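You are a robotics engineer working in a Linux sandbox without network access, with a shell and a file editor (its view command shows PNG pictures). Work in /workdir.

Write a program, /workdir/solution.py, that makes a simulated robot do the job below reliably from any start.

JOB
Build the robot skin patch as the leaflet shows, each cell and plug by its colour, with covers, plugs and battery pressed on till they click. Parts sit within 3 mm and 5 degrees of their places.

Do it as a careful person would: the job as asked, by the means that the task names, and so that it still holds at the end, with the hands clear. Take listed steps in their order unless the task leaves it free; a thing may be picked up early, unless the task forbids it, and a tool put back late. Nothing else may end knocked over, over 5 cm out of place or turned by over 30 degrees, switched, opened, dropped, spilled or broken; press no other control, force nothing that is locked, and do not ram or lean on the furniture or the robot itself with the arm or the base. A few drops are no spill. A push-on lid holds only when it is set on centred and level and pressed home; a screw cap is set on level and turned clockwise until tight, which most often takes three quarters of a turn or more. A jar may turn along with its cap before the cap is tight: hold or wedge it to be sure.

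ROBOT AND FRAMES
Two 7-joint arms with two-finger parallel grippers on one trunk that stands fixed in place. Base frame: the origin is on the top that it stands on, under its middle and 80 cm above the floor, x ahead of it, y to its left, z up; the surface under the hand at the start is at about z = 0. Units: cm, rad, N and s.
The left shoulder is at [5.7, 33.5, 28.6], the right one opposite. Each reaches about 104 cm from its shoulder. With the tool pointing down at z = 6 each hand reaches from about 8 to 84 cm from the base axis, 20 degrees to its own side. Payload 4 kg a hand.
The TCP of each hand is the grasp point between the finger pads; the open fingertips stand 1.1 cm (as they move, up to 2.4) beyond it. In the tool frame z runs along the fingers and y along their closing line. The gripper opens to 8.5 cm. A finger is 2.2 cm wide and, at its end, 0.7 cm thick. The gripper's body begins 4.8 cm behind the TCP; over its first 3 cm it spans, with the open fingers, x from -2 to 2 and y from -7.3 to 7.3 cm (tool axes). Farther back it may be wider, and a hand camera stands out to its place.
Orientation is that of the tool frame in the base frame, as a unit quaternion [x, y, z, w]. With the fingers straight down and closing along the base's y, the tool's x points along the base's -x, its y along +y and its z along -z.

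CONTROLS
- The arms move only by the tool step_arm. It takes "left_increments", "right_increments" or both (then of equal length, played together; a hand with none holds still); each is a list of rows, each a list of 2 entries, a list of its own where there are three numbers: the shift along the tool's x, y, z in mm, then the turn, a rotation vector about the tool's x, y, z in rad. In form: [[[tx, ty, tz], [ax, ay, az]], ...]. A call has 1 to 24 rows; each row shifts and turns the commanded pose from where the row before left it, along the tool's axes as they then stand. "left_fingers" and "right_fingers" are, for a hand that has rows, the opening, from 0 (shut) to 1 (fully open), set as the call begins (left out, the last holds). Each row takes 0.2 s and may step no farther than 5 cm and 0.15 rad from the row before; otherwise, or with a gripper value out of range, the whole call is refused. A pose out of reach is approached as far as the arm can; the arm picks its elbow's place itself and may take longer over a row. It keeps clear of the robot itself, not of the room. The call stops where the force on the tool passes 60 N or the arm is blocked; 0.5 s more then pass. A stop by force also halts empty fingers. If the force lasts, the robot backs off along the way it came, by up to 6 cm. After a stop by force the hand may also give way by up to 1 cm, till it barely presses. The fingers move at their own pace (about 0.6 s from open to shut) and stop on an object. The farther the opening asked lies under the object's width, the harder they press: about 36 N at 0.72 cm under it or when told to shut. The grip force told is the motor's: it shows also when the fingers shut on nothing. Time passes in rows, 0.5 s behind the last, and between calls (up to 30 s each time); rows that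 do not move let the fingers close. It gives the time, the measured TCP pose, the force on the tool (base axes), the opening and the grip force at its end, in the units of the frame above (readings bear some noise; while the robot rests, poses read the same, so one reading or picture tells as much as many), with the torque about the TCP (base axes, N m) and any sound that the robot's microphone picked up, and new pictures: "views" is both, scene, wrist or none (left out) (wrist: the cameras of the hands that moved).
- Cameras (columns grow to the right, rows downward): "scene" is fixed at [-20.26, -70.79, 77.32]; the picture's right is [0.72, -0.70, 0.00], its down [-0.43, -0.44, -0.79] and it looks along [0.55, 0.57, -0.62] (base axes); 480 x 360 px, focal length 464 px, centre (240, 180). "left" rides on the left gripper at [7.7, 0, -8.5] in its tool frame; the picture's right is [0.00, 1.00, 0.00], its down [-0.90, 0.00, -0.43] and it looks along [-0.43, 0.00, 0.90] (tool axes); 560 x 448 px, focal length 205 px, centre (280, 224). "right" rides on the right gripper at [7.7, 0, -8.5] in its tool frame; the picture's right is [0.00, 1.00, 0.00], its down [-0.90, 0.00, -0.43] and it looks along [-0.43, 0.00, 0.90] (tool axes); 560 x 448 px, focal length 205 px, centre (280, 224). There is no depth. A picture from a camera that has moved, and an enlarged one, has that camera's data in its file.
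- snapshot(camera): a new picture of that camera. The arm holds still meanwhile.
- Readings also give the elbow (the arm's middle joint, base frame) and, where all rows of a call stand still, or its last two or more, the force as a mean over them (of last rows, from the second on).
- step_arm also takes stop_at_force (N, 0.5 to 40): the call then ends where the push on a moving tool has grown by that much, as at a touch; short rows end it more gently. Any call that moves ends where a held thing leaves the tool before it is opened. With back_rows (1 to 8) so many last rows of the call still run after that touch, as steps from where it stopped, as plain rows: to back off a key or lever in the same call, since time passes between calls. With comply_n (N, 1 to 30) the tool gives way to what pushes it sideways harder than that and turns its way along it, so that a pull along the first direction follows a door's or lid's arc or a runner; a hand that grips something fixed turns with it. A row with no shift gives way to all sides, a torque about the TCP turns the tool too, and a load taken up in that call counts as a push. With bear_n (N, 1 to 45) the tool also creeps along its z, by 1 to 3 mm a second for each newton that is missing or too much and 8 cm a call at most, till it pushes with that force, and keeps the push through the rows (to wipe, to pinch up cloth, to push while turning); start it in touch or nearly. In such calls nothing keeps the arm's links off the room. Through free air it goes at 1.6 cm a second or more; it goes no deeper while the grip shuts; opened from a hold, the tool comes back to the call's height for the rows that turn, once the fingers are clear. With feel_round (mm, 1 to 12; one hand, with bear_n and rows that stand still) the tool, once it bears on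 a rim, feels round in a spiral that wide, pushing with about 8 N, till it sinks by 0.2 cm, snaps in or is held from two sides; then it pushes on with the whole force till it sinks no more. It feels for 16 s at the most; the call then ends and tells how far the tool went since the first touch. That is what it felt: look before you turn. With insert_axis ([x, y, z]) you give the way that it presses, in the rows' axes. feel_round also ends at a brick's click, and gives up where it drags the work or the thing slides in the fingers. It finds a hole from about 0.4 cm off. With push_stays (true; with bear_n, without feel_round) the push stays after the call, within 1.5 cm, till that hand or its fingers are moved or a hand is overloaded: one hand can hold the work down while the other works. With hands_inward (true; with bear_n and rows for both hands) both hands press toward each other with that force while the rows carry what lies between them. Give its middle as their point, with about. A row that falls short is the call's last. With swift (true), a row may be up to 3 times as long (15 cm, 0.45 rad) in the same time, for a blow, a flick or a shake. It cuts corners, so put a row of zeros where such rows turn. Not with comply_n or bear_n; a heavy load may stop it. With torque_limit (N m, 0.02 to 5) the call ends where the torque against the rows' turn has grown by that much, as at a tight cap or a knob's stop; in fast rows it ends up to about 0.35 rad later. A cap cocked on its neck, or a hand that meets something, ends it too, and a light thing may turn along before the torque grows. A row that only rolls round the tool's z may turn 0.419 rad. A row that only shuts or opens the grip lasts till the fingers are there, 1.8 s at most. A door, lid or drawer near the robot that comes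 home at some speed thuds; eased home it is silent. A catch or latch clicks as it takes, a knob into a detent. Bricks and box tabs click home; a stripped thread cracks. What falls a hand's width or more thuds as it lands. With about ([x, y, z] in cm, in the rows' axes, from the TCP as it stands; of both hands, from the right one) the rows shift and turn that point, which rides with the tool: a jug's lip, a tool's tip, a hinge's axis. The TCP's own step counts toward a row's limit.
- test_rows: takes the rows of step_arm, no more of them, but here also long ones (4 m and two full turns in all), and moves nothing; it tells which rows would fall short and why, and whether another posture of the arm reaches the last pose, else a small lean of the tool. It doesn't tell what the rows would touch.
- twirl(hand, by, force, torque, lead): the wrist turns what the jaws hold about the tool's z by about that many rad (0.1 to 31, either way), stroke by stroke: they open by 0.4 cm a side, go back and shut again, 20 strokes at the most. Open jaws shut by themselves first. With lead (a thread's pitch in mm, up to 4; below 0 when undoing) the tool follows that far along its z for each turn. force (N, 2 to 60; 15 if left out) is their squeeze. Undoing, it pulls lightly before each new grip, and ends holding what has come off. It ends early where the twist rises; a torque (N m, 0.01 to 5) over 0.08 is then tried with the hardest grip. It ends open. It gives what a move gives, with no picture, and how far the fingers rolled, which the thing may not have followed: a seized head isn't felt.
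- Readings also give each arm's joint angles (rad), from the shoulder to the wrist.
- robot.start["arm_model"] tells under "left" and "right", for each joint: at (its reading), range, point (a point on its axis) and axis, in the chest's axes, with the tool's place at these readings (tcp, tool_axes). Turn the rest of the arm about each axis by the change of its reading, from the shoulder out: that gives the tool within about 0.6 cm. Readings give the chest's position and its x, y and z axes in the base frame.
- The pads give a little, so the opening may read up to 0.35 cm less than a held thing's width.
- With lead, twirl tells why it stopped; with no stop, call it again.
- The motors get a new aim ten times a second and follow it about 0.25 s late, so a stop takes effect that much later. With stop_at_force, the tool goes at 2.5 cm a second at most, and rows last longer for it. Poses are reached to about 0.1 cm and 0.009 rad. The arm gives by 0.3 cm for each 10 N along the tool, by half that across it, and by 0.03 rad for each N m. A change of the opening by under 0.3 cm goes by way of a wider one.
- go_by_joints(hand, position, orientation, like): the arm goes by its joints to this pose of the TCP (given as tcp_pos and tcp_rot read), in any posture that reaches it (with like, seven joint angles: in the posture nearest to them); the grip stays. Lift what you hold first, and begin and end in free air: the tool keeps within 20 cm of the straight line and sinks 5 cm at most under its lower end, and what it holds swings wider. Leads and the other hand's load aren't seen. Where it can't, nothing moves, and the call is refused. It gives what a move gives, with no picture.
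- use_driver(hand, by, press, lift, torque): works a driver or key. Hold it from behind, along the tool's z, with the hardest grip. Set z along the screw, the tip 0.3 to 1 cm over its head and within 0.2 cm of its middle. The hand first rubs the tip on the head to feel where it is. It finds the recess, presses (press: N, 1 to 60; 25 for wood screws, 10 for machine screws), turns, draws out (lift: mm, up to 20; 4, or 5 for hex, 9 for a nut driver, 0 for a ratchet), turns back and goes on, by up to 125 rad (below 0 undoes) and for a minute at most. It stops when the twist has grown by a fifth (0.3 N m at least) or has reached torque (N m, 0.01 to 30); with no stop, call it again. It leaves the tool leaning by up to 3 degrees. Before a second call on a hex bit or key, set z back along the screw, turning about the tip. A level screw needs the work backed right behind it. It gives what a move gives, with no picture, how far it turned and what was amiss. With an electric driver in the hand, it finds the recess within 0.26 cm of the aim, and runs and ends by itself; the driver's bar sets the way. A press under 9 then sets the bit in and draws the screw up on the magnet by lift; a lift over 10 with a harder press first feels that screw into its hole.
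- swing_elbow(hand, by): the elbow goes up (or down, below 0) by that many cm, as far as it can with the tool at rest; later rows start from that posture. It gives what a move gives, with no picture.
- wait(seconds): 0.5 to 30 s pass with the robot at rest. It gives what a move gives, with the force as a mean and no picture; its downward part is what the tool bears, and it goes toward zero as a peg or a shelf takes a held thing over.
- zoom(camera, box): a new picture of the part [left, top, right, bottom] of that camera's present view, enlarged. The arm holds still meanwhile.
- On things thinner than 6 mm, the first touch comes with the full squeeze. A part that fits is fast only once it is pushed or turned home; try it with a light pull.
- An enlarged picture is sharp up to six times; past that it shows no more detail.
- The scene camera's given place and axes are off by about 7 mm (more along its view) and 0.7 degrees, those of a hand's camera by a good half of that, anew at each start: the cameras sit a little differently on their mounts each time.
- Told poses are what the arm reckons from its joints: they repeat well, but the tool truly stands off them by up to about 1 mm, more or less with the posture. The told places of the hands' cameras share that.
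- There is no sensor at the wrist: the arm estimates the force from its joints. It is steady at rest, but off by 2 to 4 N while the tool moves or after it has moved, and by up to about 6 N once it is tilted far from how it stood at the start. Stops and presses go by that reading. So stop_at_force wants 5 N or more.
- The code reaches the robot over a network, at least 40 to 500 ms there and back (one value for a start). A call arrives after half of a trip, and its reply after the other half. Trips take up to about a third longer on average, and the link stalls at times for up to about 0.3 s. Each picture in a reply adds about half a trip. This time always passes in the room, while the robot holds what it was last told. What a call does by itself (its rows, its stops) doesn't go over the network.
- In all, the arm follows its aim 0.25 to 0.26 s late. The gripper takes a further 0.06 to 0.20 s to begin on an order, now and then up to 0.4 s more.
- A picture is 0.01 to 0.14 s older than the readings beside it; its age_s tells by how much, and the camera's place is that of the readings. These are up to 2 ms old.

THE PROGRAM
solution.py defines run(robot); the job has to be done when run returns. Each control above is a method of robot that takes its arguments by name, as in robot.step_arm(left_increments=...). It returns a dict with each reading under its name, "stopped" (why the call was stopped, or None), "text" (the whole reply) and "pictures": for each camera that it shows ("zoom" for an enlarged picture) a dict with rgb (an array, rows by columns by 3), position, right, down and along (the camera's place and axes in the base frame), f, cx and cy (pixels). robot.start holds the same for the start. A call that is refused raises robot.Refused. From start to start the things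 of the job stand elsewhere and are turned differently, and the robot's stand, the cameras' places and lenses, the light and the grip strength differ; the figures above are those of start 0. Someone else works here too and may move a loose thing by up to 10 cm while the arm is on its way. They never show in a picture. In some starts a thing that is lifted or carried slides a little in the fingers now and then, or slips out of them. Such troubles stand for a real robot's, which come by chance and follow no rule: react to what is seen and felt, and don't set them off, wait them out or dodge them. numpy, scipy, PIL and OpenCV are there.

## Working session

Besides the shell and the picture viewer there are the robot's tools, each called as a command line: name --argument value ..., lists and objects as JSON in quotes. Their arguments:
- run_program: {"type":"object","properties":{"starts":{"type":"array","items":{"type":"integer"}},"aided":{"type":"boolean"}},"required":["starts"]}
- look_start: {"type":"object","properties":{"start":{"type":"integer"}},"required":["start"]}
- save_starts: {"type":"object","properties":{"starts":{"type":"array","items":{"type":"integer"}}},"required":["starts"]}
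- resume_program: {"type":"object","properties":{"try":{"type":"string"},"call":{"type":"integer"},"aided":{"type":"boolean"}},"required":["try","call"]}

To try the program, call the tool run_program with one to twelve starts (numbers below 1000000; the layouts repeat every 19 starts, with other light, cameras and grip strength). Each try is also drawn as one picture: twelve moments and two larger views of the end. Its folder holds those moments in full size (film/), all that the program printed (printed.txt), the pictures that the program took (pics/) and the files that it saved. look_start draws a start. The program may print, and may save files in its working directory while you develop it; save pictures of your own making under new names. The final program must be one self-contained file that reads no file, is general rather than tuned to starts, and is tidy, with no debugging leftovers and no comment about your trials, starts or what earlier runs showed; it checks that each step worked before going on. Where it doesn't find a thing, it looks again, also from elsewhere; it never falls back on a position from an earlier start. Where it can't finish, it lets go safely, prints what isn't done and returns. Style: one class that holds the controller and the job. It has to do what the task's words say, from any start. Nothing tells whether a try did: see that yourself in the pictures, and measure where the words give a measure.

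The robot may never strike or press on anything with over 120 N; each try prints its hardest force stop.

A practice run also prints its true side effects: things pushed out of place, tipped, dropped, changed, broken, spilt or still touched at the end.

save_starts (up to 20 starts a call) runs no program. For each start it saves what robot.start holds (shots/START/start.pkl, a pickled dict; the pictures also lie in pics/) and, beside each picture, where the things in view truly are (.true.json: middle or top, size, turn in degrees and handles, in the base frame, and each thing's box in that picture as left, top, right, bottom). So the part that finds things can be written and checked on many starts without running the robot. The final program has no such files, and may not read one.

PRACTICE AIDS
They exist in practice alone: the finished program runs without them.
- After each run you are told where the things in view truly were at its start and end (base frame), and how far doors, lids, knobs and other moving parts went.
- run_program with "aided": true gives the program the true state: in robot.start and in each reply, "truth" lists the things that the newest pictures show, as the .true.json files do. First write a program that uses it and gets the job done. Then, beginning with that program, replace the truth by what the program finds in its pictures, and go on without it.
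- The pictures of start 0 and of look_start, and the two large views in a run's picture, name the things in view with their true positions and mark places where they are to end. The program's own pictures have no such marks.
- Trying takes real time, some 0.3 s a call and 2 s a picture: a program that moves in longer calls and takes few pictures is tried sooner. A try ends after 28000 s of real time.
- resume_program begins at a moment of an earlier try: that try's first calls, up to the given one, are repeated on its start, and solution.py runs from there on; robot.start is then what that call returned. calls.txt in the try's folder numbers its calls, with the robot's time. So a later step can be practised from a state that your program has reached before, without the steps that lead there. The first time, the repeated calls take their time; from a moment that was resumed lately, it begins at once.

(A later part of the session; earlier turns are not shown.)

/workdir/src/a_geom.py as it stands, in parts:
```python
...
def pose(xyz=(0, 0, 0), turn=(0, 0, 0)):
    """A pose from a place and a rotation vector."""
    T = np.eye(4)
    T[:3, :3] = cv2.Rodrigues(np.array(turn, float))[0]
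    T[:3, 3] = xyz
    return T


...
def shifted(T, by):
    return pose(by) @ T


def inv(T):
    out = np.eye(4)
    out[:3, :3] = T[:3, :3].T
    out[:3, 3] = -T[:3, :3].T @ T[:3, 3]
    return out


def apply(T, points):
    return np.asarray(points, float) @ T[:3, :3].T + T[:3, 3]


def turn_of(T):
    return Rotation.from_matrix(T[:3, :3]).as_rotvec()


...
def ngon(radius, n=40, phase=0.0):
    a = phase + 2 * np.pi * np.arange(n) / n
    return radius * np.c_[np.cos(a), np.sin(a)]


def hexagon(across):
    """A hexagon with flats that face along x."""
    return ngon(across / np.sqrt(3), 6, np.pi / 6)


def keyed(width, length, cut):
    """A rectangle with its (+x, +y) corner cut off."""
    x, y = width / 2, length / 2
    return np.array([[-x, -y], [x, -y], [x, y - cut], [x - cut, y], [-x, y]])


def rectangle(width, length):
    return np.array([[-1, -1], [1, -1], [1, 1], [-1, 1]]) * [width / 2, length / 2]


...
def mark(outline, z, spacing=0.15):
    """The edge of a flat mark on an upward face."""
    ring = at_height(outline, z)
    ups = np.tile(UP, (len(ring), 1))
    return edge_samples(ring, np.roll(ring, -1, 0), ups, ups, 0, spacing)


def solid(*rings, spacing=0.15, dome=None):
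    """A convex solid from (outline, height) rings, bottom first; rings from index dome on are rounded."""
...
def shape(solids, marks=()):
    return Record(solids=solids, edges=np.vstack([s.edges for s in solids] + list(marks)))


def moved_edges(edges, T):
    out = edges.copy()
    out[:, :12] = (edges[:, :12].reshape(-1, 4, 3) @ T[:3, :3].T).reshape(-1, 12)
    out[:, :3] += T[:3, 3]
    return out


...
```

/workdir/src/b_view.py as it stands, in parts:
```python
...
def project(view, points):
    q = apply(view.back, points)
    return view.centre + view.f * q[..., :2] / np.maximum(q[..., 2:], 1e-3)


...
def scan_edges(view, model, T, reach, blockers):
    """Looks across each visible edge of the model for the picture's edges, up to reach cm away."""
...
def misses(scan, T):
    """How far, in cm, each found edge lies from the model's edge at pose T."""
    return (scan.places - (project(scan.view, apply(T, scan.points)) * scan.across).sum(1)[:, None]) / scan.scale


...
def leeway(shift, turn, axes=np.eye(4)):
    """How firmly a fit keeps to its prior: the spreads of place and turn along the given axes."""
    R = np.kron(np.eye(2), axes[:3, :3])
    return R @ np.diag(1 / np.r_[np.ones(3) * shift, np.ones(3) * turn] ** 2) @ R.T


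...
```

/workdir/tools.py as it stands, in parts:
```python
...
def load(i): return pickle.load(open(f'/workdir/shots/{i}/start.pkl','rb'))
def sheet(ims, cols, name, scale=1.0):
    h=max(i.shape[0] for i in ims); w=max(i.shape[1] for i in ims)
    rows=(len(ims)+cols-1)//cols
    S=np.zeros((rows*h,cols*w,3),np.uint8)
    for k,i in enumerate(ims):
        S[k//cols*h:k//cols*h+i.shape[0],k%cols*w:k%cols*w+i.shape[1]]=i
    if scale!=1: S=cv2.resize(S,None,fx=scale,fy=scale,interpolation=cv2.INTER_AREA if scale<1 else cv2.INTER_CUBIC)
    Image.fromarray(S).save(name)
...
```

View /workdir/tmp/a.png

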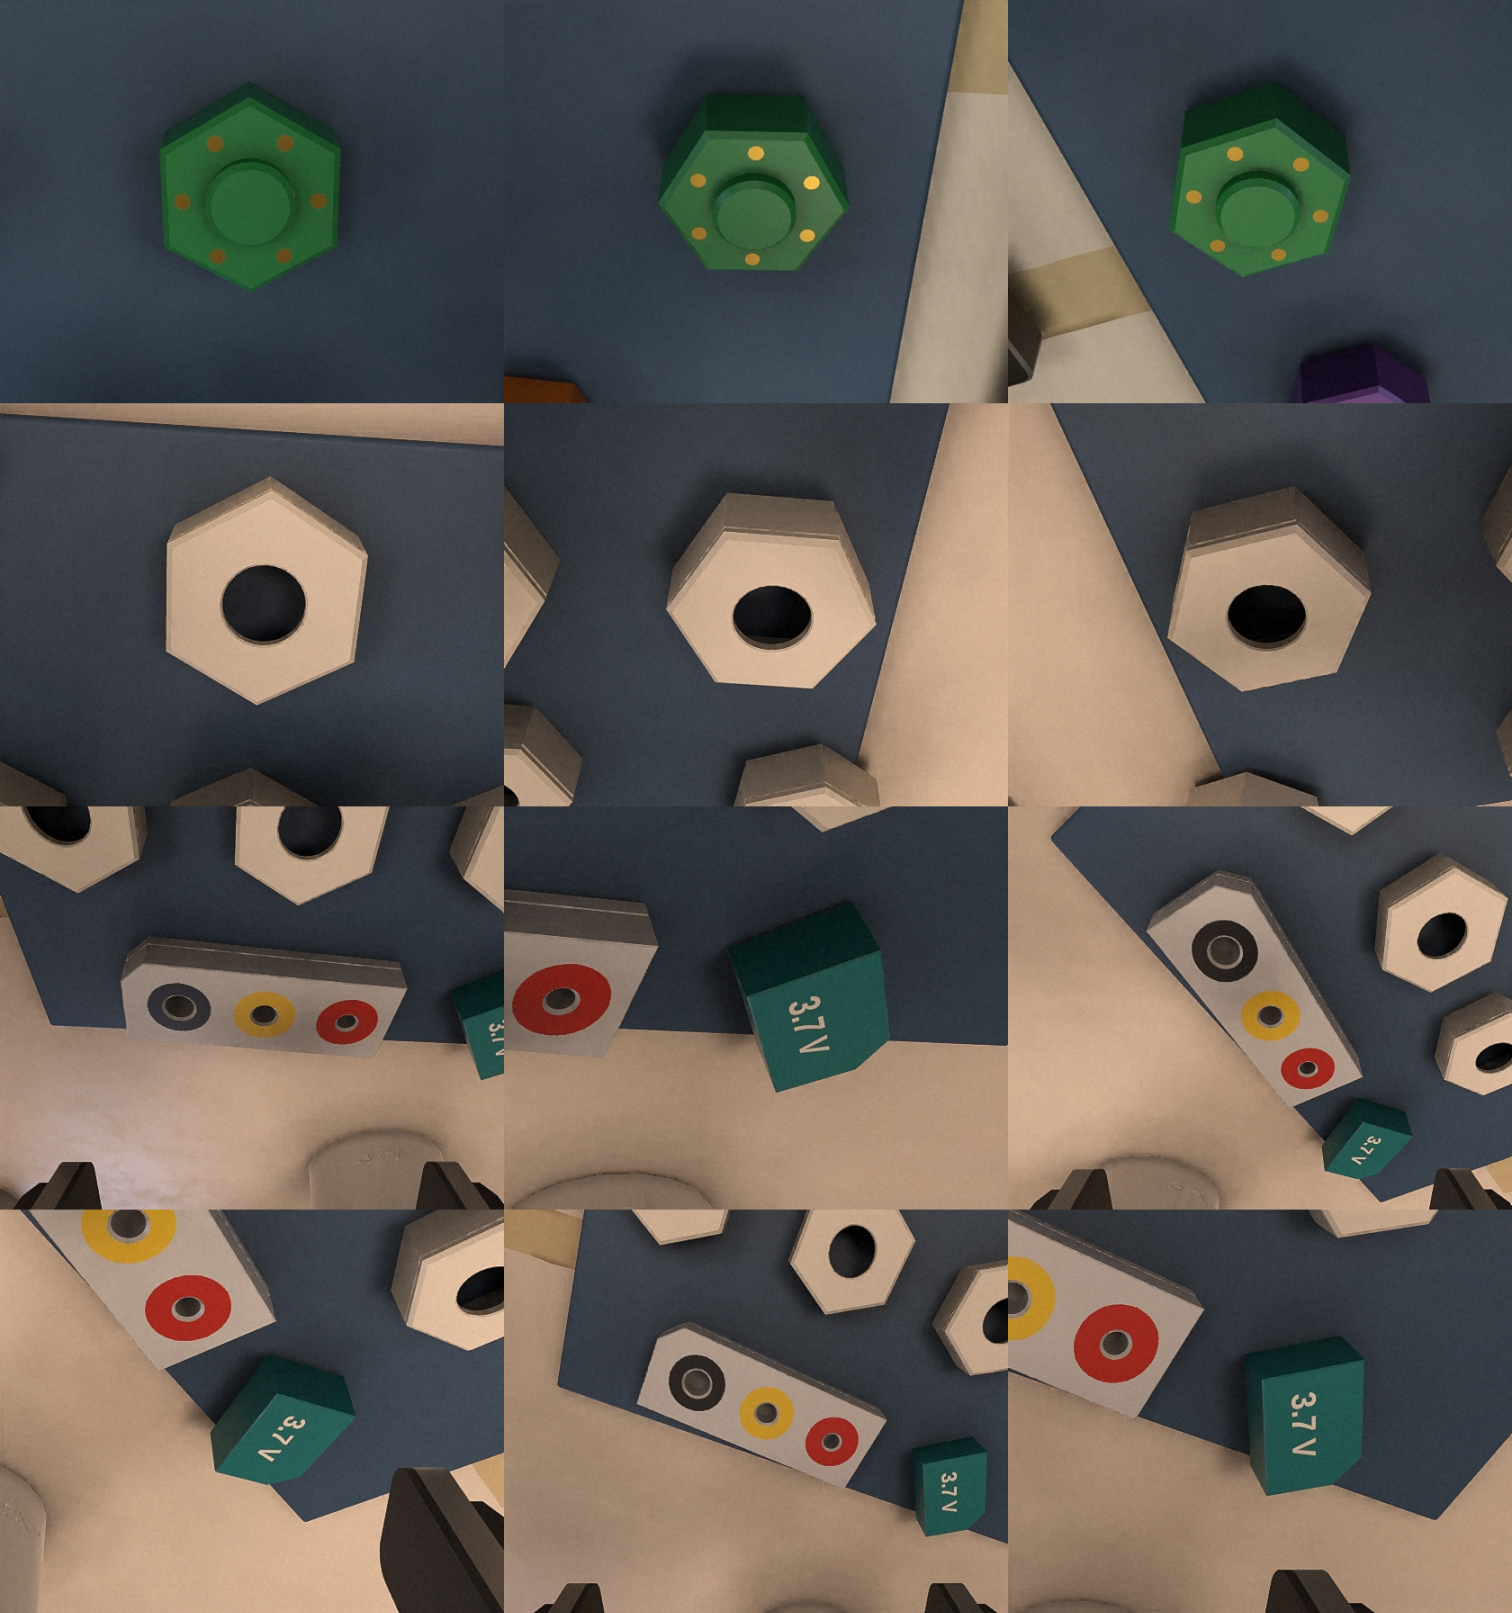

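View /workdir/tmp/b.png

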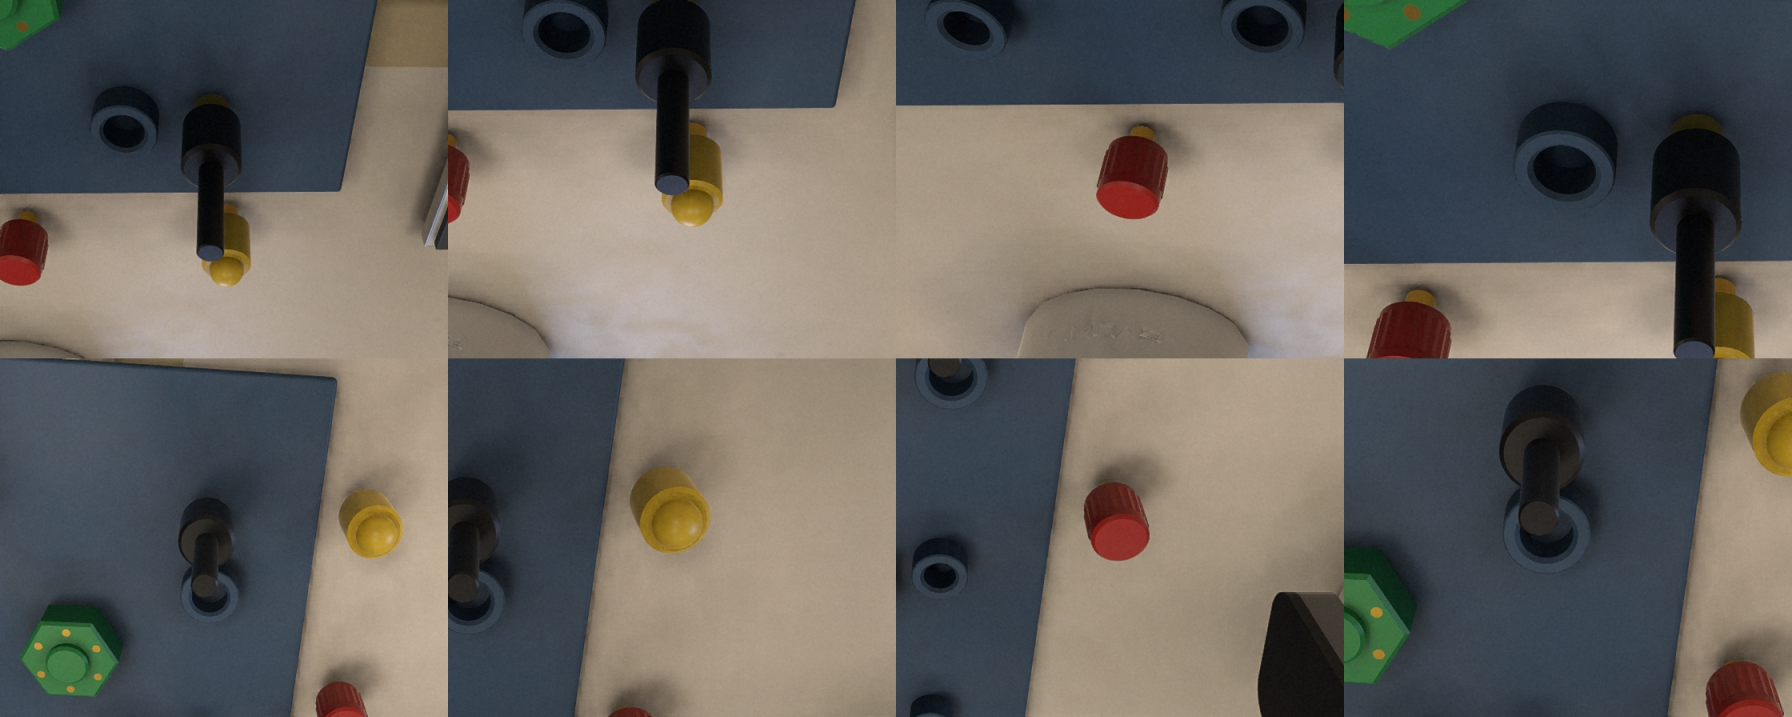

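```bash
cd /workdir && python -c "
from tools import *
L=pickle.load(open('runs/007_start0/exp1.pkl','rb'))
sheet([L[i]['pic']['rgb'] for i in (0,3,5,6,7,12)],3,'tmp/a.png',1.1)
sheet([L[i]['pic']['rgb'] for i in (34,36,38,40,35,37)],3,'tmp/b.png',1.1)
"; cat runs/007_start0/printed.txt | head -40
```

```text
(no output)
```

View /workdir/tmp/a.png

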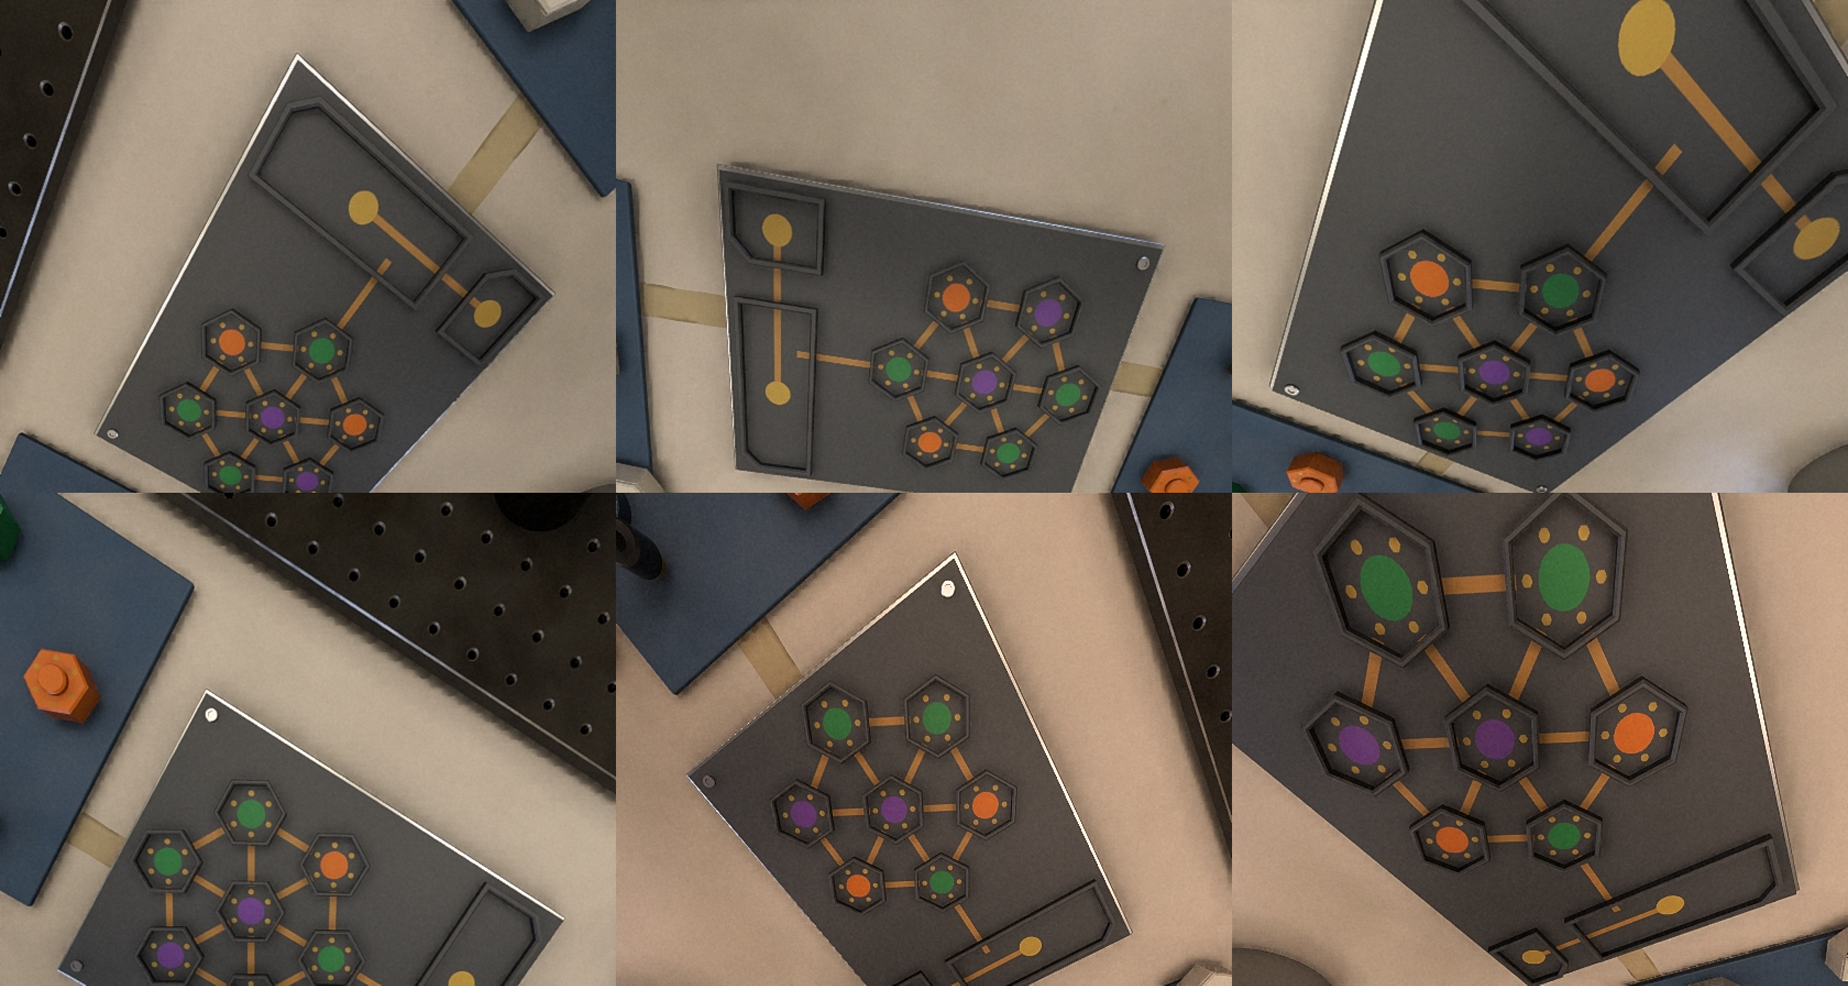

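View /workdir/tmp/b.png

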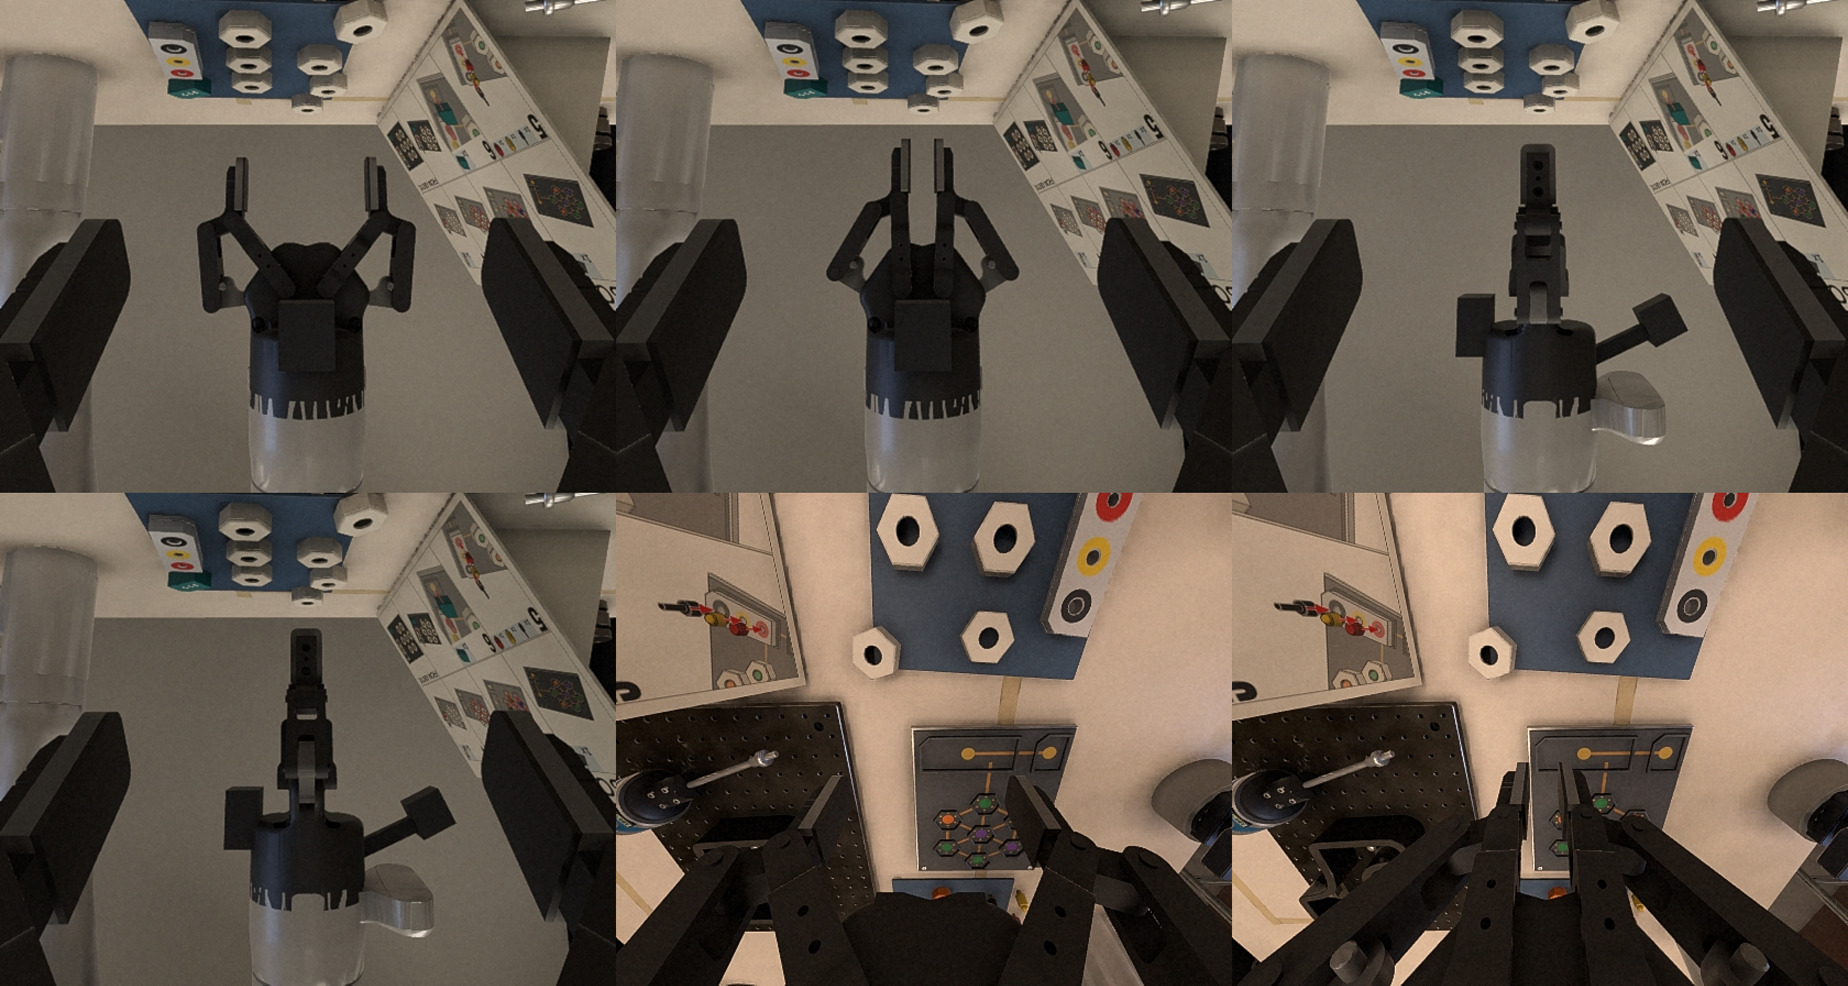

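```bash
cd /workdir && cat > dev.py <<'EOF'
import pickle, sys, time
from tools import *
def srcs(*names):
    return ''.join(open('/workdir/src/'+n+'.py').read() for n in names)
exec(srcs('a_geom','b_view'))
def mk(pic, corr=np.eye(4), hand=()):
    T=np.eye(4); R=np.c_[pic['right'],pic['down'],pic['along']]
    T[:3,:3]=Rotation.from_matrix(R).as_matrix(); T[:3,3]=pic['position']; T=T@corr
    rgb=pic['rgb']
    return Record(rgb=rgb,tones=np.log(rgb.astype(np.float32)+25),pose=T,back=inv(T),eye=T[:3,3],f=pic['f'],centre=np.array([pic['cx'],pic['cy']]),hand=list(hand))
def overlay(view, model, T, k=2, blockers=(), im=None, col=(0,255,255), crop=None):
    if im is None: im=cv2.resize(np.clip(255*(view.rgb/255.)**.7,0,255).astype(np.uint8),None,fx=k,fy=k,interpolation=cv2.INTER_CUBIC)
    s=scan_edges(view,model,T,0.05,list(blockers))
    if s:
        for p in project(view,apply(T,s.points)): cv2.circle(im,(int((p[0]*k-.5)*16),int((p[1]*k-.5)*16)),12,col,-1,cv2.LINE_AA,4)
    if crop and s:
        p=project(view,apply(T,s.points))*k; c=(p.min(0)+p.max(0))/2
        im=cv2.getRectSubPix(im,(crop,crop),(float(int(c[0]))-.5,float(int(c[1]))-.5))
    return im
def bundle(views, build, params, T, free, stiff=None, rounds=3, reach=.12, slack=.05, blockers=()):
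    """fit shape parameters and pose; each view gets a small free offset"""
    params=dict(params)
    n=len(views); off=np.zeros((n,3))
    for r in range(rounds):
        m=build(**params)
        sc=[scan_edges(v,m,shifted(T,o),reach,list(blockers)) for v,o in zip(views,off)]
        base=m.edges[:,:3]; D=[]
        for k in free:
            e=build(**{**params,k:params[k]+1e-5}).edges[:,:3]
            if e.shape!=base.shape: e=2*base-build(**{**params,k:params[k]-1e-5}).edges[:,:3]
            D.append((e-base)/1e-5)
        D=np.array(D)
        x=np.zeros(6+3*n+len(free)); x[6:6+3*n]=off.ravel()
        for w in np.geomspace(reach/2,.012,5):
            def ms(x):
                T2=T@pose(x[:3],x[3:6]); out=[]
                for i,s in enumerate(sc):
                    s.points=base[s.index]+np.tensordot(x[6+3*n:],D[:,s.index],1)
                    out.append(misses(s,shifted(T2,x[6+3*i:9+3*i])))
                return np.vstack(out)
            M=ms(x); W=np.vstack([s.weights for s in sc])*np.exp(-.5*(M/w)**2); W/=W.sum(1,keepdims=True)+.15
            x=least_squares(lambda x:np.r_[(ms(x)*np.sqrt(W)).ravel()/.03,x[6:6+3*n]/slack,x[6+3*n:]/.3],x).x
        T=T@pose(x[:3],x[3:6]); off=x[6:6+3*n].reshape(n,3)
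        for k,d in zip(free,x[6+3*n:]): params[k]+=d
    return params,T,off
L=pickle.load(open('/workdir/runs/007_start0/exp1.pkl','rb'))
EOF
cat > t1.py <<'EOF'
from dev import *
print([ (t['name'],t) for t in load(0).get('truth',[])][:1])
SE=[np.array([-4,0.])]+[np.array([-4,0.])+5.6*np.array([np.cos(a),np.sin(a)]) for a in np.arange(6)*np.pi/3]
def carrier(r=.8,w=.4,hy=2.775,by=-6.775,hx=9.2,pitch=5.6,g=.8):
    SE=[np.array([-4,0.])]+[np.array([-4,0.])+pitch*np.array([np.cos(a),np.sin(a)]) for a in np.arange(6)*np.pi/3]
    ms=[mark(ngon(r,20)+s,0) for s in SE]+[mark(ngon(g,20)+[hx,hy],0),mark(ngon(g,20)+[hx,by],0)]
    for i in range(7):
        for j in range(i):
            if np.linalg.norm(SE[i]-SE[j])<6:
                d=SE[i]-SE[j]; e=mark(rectangle(1.0,w),0,.24); e=e[np.abs(e[:,3])>.5]
                ms.append(moved_edges(e,pose(np.r_[(SE[i]+SE[j])/2,0],[0,0,np.arctan2(d[1],d[0])])))
    return Record(solids=[],edges=np.vstack(ms))
m=carrier()
tr=json.load(open(glob.glob('shots/0/pics/*scene.true.json')[0])); print(str(tr)[:400])
C=pose([28.1,2.6,1.5],[0,0,np.radians(-90)])
corrs={}
for h,idx in (('left',range(0,7)),('right',range(7,14))):
    vs=[mk(L[i]['pic']) for i in idx]; Ts=[]
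    for v in vs:
        t=time.time(); T,s=fit([v],m,C,1.0,leeway(1,.1)); T,s=fit([v],m,T,.3,leeway(1,.1)); Ts.append(T)
        print(h,np.round(T[:3,3],2),np.round(np.degrees(turn_of(T)),2),round(s,2),round(time.time()-t,2))
    for sel in ([0,1,2,3,4],[0,3,4],[0,1,2,3,4,5,6]):
        P=np.c_[np.array(SE+[[9.2,2.775],[9.2,-6.775]]),np.zeros(9)]
        def res(x):
            corr=pose(x[:3],x[3:6]); Cc=pose([x[6],x[7],1.5],[0,0,x[8]])
            return np.r_[np.concatenate([(apply(vs[i].pose@corr@vs[i].back@Ts[i],P)-apply(Cc,P)).ravel() for i in sel])/.06,x[:3]/.4,x[3:6]/.008]
        r=least_squares(res,np.r_[np.zeros(6),28,2.6,-1.57]); print(sel,np.round(r.x[:3],3),np.round(np.degrees(r.x[3:6]),2),np.round(r.x[6:8],3),np.round(np.degrees(r.x[8]),2),np.round(np.std(r.fun)*.06,3))
    corrs[h]=pose(r.x[:3],r.x[3:6])
pickle.dump(corrs,open('tmp/corr0.pkl','wb'))
EOF
python t1.py
```

```text
[]
{'time_s': 0.0, 'things': [{'name': 'skin carrier', 'centre': [28.1, 2.6, 1.0], 'size': [25.0, 19.0, 1.9], 'yaw': -90.0, 'tilt': 0, 'foot_top_z': [0.0, 1.9], 'box': [116, 170, 203, 236]}, {'name': 'range cell', 'centre': [27.5, 33.3, 1.5], 'size': [3.0, 3.5, 1.8], 'yaw': 5.0, 'tilt': 0, 'foot_top_z': [0.6, 2.5], 'box': [102, 150, 115, 161]}, {'name': 'force cell', 'centre': [38.4, 29.1, 1.5], 'siz
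left [28.29  2.43  1.56] [ 8.000e-02  1.500e-01 -8.941e+01] 0.54 0.02
left [28.32  2.63  1.54] [ 7.000e-02  3.900e-01 -8.943e+01] 0.54 0.02
left [28.14  2.34  1.56] [ -0.1   -0.23 -89.48] 0.54 0.02
left [27.96  2.45  1.52] [ -0.12  -0.13 -89.49] 0.56 0.02
left [28.18  2.78  1.52] [ 8.000e-02  3.100e-01 -8.941e+01] 0.55 0.02
left [28.29  2.41  1.48] [  0.14   0.22 -89.47] 0.58 0.02
left [28.23  2.65  1.57] [  0.26   0.35 -89.36] 0.55 0.02
[0, 1, 2, 3, 4] [-0.016  0.144  0.12 ] [-0.03  0.19  0.05] [28.132  2.556] -89.41 0.016
[0, 3, 4] [-0.006  0.155  0.119] [-0.02  0.17  0.05] [28.131  2.56 ] -89.41 0.017
[0, 1, 2, 3, 4, 5, 6] [-0.026  0.12   0.117] [-0.07  0.2   0.15] [28.131  2.546] -89.48 0.019
right [28.55  2.73  0.97] [  0.78  -0.28 -89.19] 0.56 0.02
right [28.29  2.52  0.98] [ 6.000e-02 -3.100e-01 -8.922e+01] 0.58 0.02
right [28.48  3.03  0.96] [  0.57   0.52 -89.27] 0.58 0.02
right [28.19  3.16  0.97] [  0.19   0.6  -89.27] 0.57 0.02
right [28.    2.62  1.03] [ -0.45  -0.14 -89.19] 0.56 0.02
right [28.42  2.59  0.97] [ 5.900e-01 -4.000e-02 -8.911e+01] 0.65 0.02
right [28.31  3.17  0.97] [  0.45   0.76 -89.41] 0.56 0.02
[0, 1, 2, 3, 4] [-0.18   0.102 -0.465] [-0.38 -0.3  -0.1 ] [28.225  2.847] -89.27 0.021
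[0, 3, 4] [-0.169  0.122 -0.456] [-0.34 -0.33 -0.11] [28.228  2.851] -89.26 0.023
[0, 1, 2, 3, 4, 5, 6] [-0.156  0.122 -0.469] [-0.34 -0.36 -0.06] [28.242  2.846] -89.34 0.03
```

```bash
cd /workdir && cat > t2.py <<'EOF'
from dev import *
corrs=pickle.load(open('tmp/corr0.pkl','rb'))
V=lambda i: mk(L[i]['pic'],corrs[L[i]['hand']])
def show(name,vs,build,p,T,off,crop=560,k=2):
    return [overlay(v,build(**p),shifted(T,o),k=k,crop=crop) for v,o in zip(vs,off)]
def rep(name,p,T,off): print(name,{k:round(v,3) for k,v in p.items()},np.round(T[:3,3],2),np.round(np.degrees(turn_of(T)),1),np.round(np.abs(off).max(),3))
def cell(a=3,h=1.4,c=.1,r=.65,H=1.85,c2=.05,dr=1.1,d=.15):
    return shape([solid((hexagon(a),0),(hexagon(a),h-c),(hexagon(a-2*c),h)),solid((ngon(r,24),h),(ngon(r,24),H-c2),(ngon(r-c2,24),H))],[mark(ngon(d,10)+q,h) for q in ngon(dr,6)])
def cover(a=4.2,h=1.9,c=.1,r=.8):
    return shape([solid((hexagon(a),0),(hexagon(a),h-c),(hexagon(a-2*c),h))],[mark(ngon(r,30),h)])
def hub(w=4,l=10.8,h=1.8,cut=.9,r=1.35,p=3.4):
    return shape([solid((keyed(w,l,cut),0),(keyed(w,l,cut),h))],[mark(ngon(r,40)+[0,y],h) for y in (p,0,-p)])
def battery(w=4.4,l=3,h=1.6,cut=.9):
    return shape([solid((keyed(w,l,cut),0),(keyed(w,l,cut),h))])
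import inspect
defaults=lambda f:{k:v.default for k,v in inspect.signature(f).parameters.items()}
if __name__=='__main__':
  ims=[]
  for name,f,idx,Ts in (('cell',cell,(14,15,16),[pose([38.4,29.1,.6],[0,0,-1.57])]),('cover',cover,(25,26,27),[pose([37.3,-26.6,.6],[0,0,np.radians(-94)])]),('hub',hub,(28,30,32),[pose([22.7,-24.7,.6],[0,0,np.radians(-7)])]),
      ('battery',battery,(29,31,33),[pose([21.5+dx,-34+dy,.6],[0,0,a]) for a in np.arange(24)*np.pi/12 for dx in (-1,0,1) for dy in (-1,0,1)])):
    vs=[V(i) for i in idx]; p=defaults(f); m=f(**p)
    t=time.time(); T,s=max((fit(vs,m,T,.8,leeway(1,.3)) for T in Ts),key=lambda r:r[1]); print(s,time.time()-t)
    p,T,off=bundle(vs,f,p,T,list(p),reach=.3); p,T,off=bundle(vs,f,p,T,list(p),reach=.08); rep(name,p,T,off)
    ims+=show(name,vs,f,p,T,off)
  sheet(ims,3,'tmp/a.png')
EOF
python t2.py
```

```text
0.4647032940067888 0.05623197555541992
cell {'a': np.float64(3.021), 'h': np.float64(1.387), 'c': np.float64(0.104), 'r': np.float64(0.761), 'H': np.float64(1.624), 'c2': np.float64(-0.001), 'dr': np.float64(1.156), 'd': np.float64(0.146)} [38.42 29.04  0.72] [  0.1   0.2 -89.5] 0.022
0.4776981926991622 0.04316568374633789
cover {'a': np.float64(4.206), 'h': np.float64(1.717), 'c': np.float64(-0.002), 'r': np.float64(0.87)} [ 37.41 -26.45   0.55] [  0.    0.2 -93.5] 0.037
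0.4311793157428452 0.04291367530822754
hub {'w': np.float64(4.023), 'l': np.float64(11.319), 'h': np.float64(1.692), 'cut': np.float64(0.906), 'r': np.float64(1.259), 'p': np.float64(3.439)} [ 22.76 -24.74   0.59] [ 0.3  0.4 -6.9] 0.028
0.4329983247778513 5.5493950843811035
battery {'w': np.float64(4.441), 'l': np.float64(3.032), 'h': np.float64(1.865), 'cut': np.float64(0.901)} [ 21.52 -35.19   0.55] [-0.0e+00  1.0e-01 -1.5e+02] 0.03
```

View /workdir/tmp/a.png

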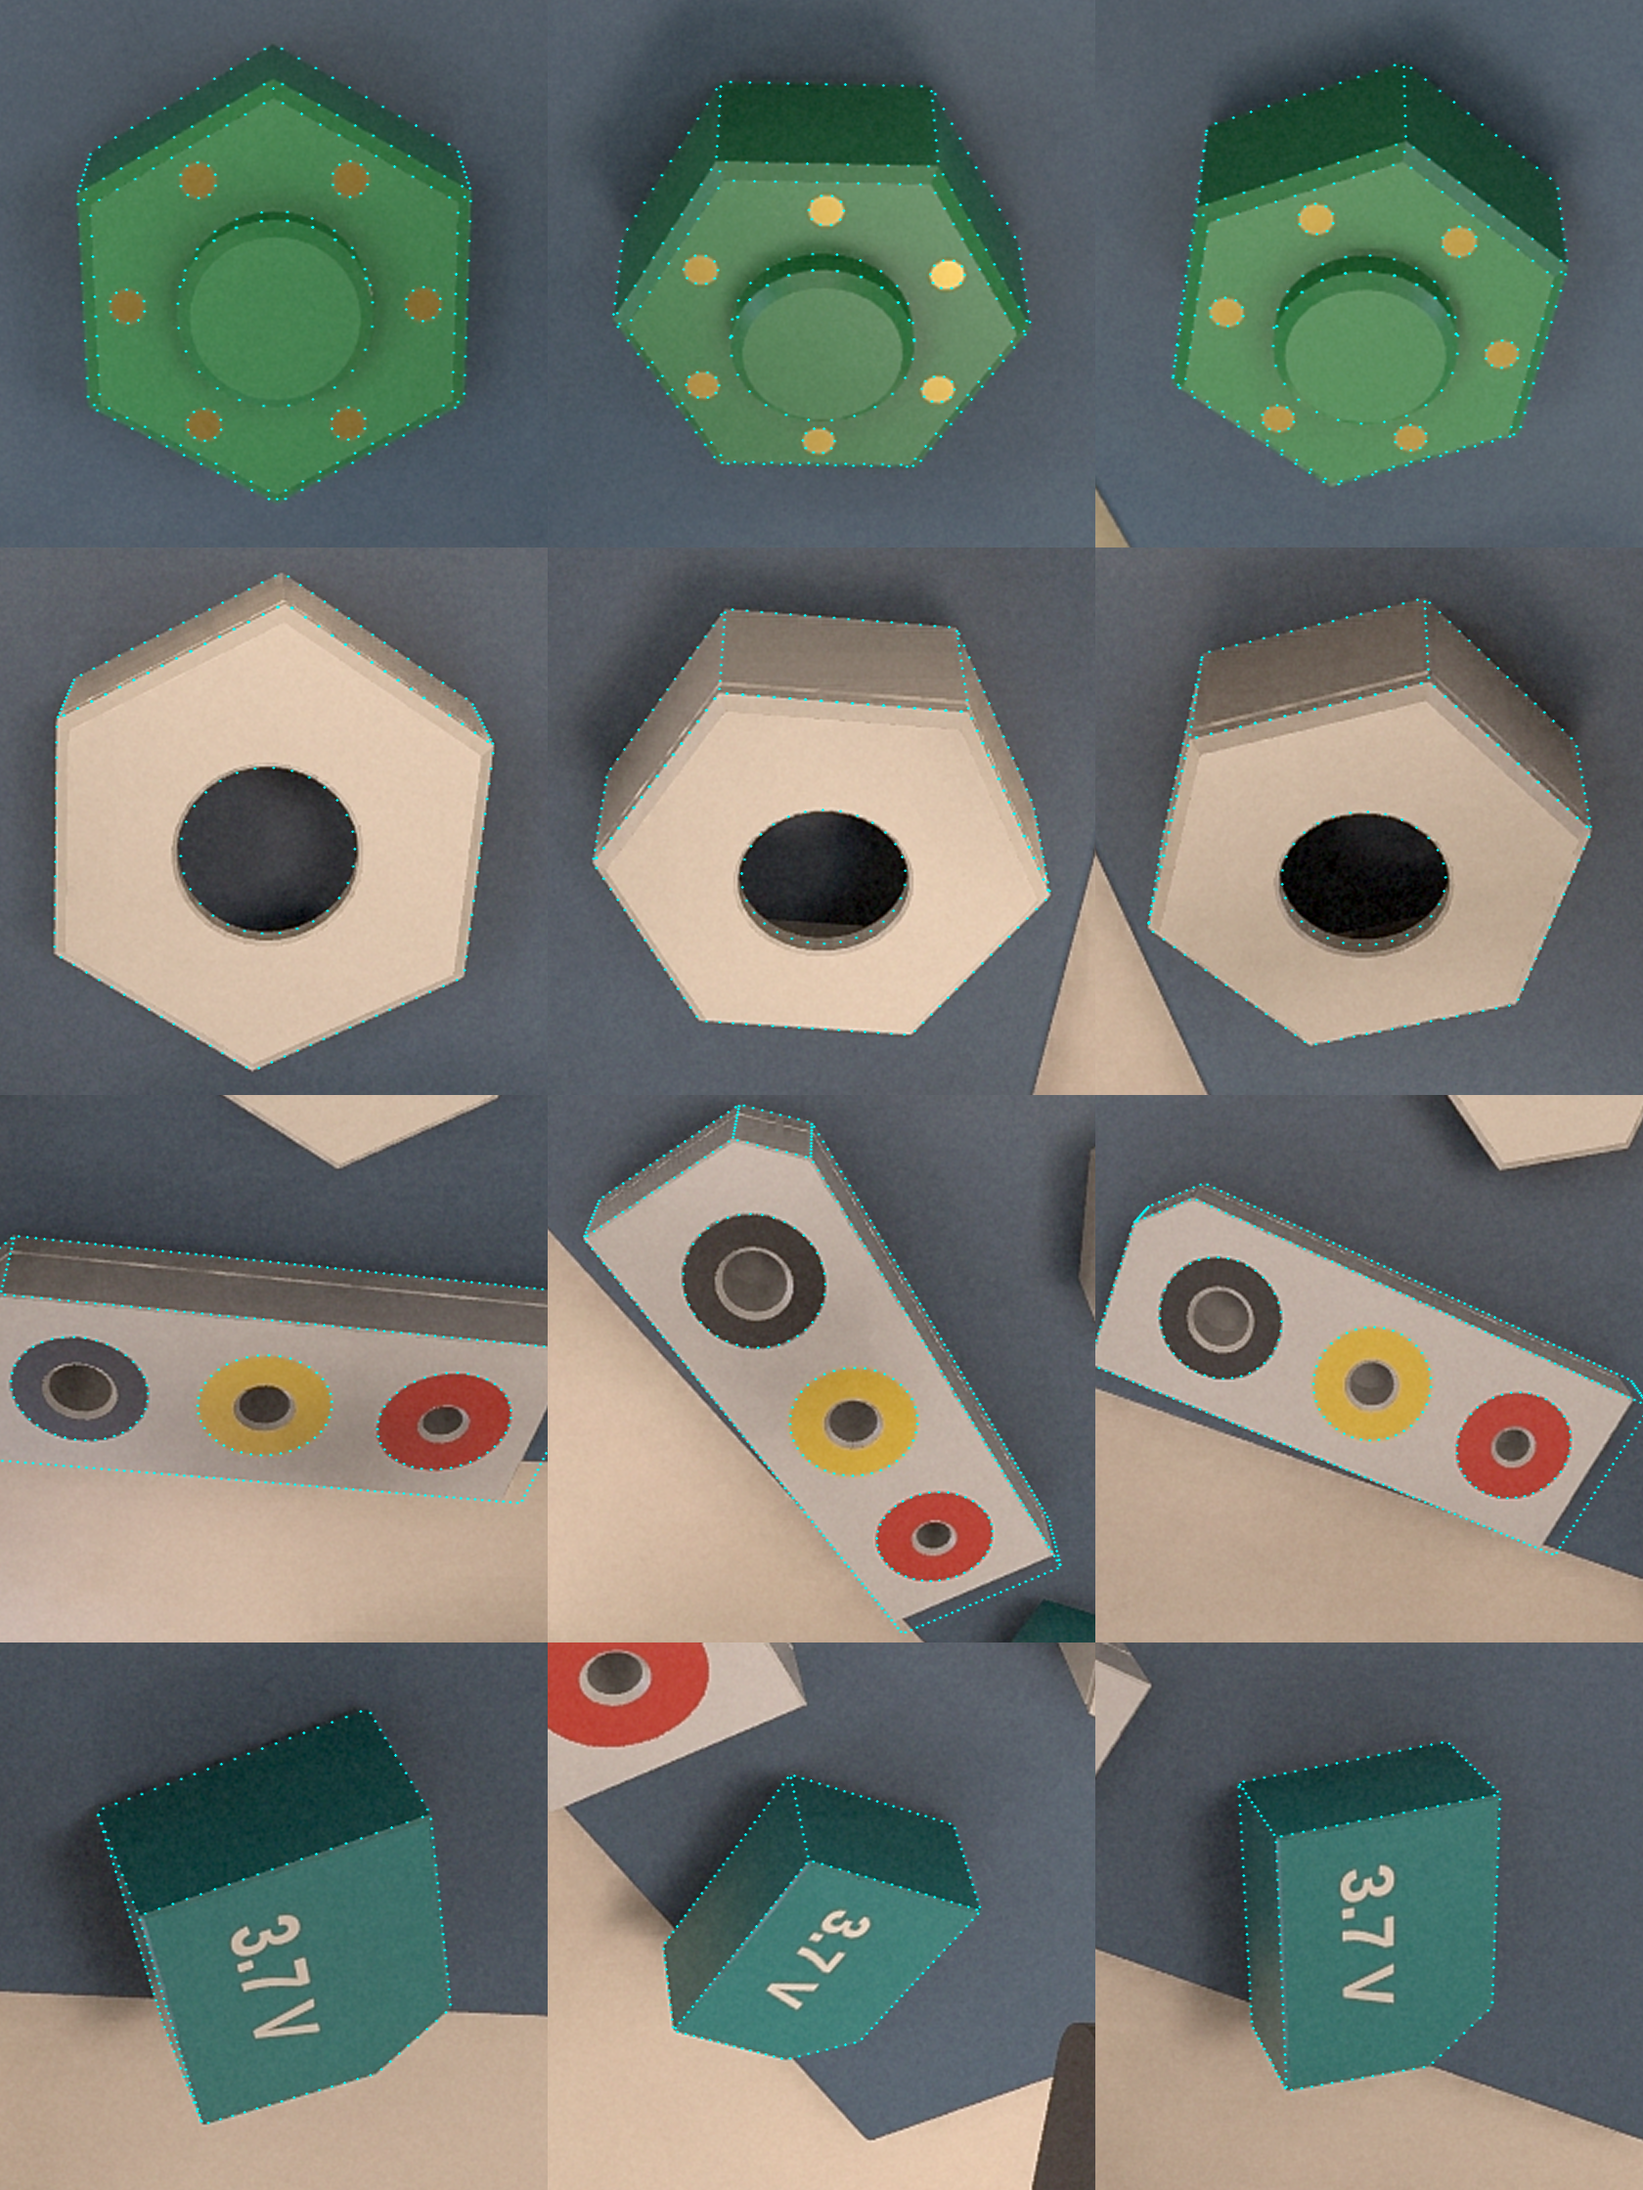

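```bash
cd /workdir && cat > t3.py <<'EOF'
from t2 import *
def rep(name,p,T,off): print(name,{k:round(float(v),3) for k,v in p.items()},np.round(T[:3,3],2),np.round(np.degrees(turn_of(T)),1),np.round(np.abs(off).max(),3))
def cell(a=3,h=1.5,c=.1,r=.75,H=1.85,c2=.1,dr=1.15,d=.15,b=.1):
    return shape([solid((hexagon(a-2*b),0),(hexagon(a),b),(hexagon(a),h-c),(hexagon(a-2*c),h)),solid((ngon(r,24),h),(ngon(r,24),H-c2),(ngon(r-c2,24),H))],[mark(ngon(d,10)+q,h) for q in ngon(dr,6)])
def cover(a=4.2,h=1.87,c=.14,cw=.14,r=.9):
    return shape([solid((hexagon(a),0),(hexagon(a),h-c),(hexagon(a-2*cw),h))],[mark(ngon(r,30),h)])
def hub(w=4,l=10.8,h=1.7,cut=.9,r=1.25,y0=3.2,y1=-.25,y2=-3.65,r0=.68,r1=.55,r2=.5,x=0):
    return shape([solid((keyed(w,l,cut),0),(keyed(w,l,cut),h))],[mark(ngon(q,30)+[x,y],h) for y,rr in ((y0,r0),(y1,r1),(y2,r2)) for q in (r,rr)])
def plug(r,pin,ph,h,c): return [solid((ngon(pin,24),0),(ngon(pin,24),ph)),solid((ngon(r,24),ph),(ngon(r,24),h-c),(ngon(r-c,24),h))]
def black(r=.8,pin=.5,ph=.9,h=2.7,c=.1,rod=.3,H=5.7): return shape(plug(r,pin,ph,h,c)+[solid((ngon(rod,24),h),(ngon(rod,24),H))])
def red(r=.8,pin=.3,ph=.9,h=2.7,c=.1): return shape(plug(r,pin,ph,h,c))
def yellow(r=.8,pin=.4,ph=.9,h=2.7,c=.1,s=.55,sz=2.8):
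    return shape(plug(r,pin,ph,h,c)+[solid(*[(ngon(s*np.cos(a),24),sz+s*np.sin(a)) for a in np.linspace(-.2,1.4,7)],dome=0)])
if __name__=='__main__':
  ims=[]
  G=lambda x,y,z:[pose([x+dx,y+dy,z]) for dx in np.arange(-2,2.1,.7) for dy in np.arange(-2,2.1,.7)]
  for name,f,idx,Ts,fix in (('cell',cell,(14,15,16),[pose([38.42,29.04,.6],[0,0,-1.57])],'b'),('cover',cover,(25,26,27),[pose([37.41,-26.45,.55],[0,0,np.radians(-93.5)])],''),('hub',hub,(28,30,32),[pose([22.78,-24.5,.6],[0,0,np.radians(-7)])],''),
      ('black',black,(17,21,24),G(24.2,22.5,.6),''),('yellow',yellow,(17,21,22),G(19.3,23,0),''),('red',red,(19,23),G(19,30.3,0),'')):
    vs=[V(i) for i in idx]; p=defaults(f); m=f(**p); free=[k for k in p if k!=fix]
    if len(Ts)>1: T,s=max((fit(vs,m,T,.6,leeway([1,1,.1],.01)) for T in Ts),key=lambda r:r[1]); p,T,off=bundle(vs,f,p,T,free,reach=.3)
    else: T=Ts[0]
    p,T,off=bundle(vs,f,p,T,free,reach=.08); rep(name,p,T,off)
    ims+=(show(name,vs,f,p,T,off,500)+[np.zeros((9,9,3))])[:3]
  sheet(ims[:9],3,'tmp/a.png'); sheet(ims[9:],3,'tmp/b.png')
EOF
python t3.py
```

```text
cell {'a': 3.021, 'h': 1.487, 'c': 0.104, 'r': 0.761, 'H': 1.829, 'c2': 0.102, 'dr': 1.156, 'd': 0.146, 'b': 0.1} [38.42 29.04  0.62] [  0.1   0.2 -89.5] 0.021
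cover {'a': 4.207, 'h': 1.849, 'c': 0.132, 'cw': 0.121, 'r': 0.9} [ 37.41 -26.44   0.55] [  0.1   0.1 -93.5] 0.037
hub {'w': 4.02, 'l': 10.911, 'h': 1.684, 'cut': 0.908, 'r': 1.264, 'y0': 3.234, 'y1': -0.213, 'y2': -3.645, 'r0': 0.698, 'r1': 0.588, 'r2': 0.499, 'x': -0.017} [ 22.79 -24.54   0.59] [ 0.3  0.4 -6.9] 0.028
black {'r': 0.857, 'pin': 0.515, 'ph': 0.885, 'h': 2.646, 'c': 0.096, 'rod': 0.331, 'H': 5.669} [24.64 22.77  0.69] [ 0.2  0.2 34.1] 0.01
yellow {'r': 0.881, 'pin': 0.448, 'ph': 0.828, 'h': 2.701, 'c': 0.233, 's': 0.636, 'sz': 2.645} [19.53 22.33  0.16] [ 0.3 -0.2 20.4] 0.01
red {'r': 0.892, 'pin': 0.332, 'ph': 0.889, 'h': 2.52, 'c': 0.021} [19.22 29.7   0.16] [  0.4   0.3 -43.7] 0.002
```

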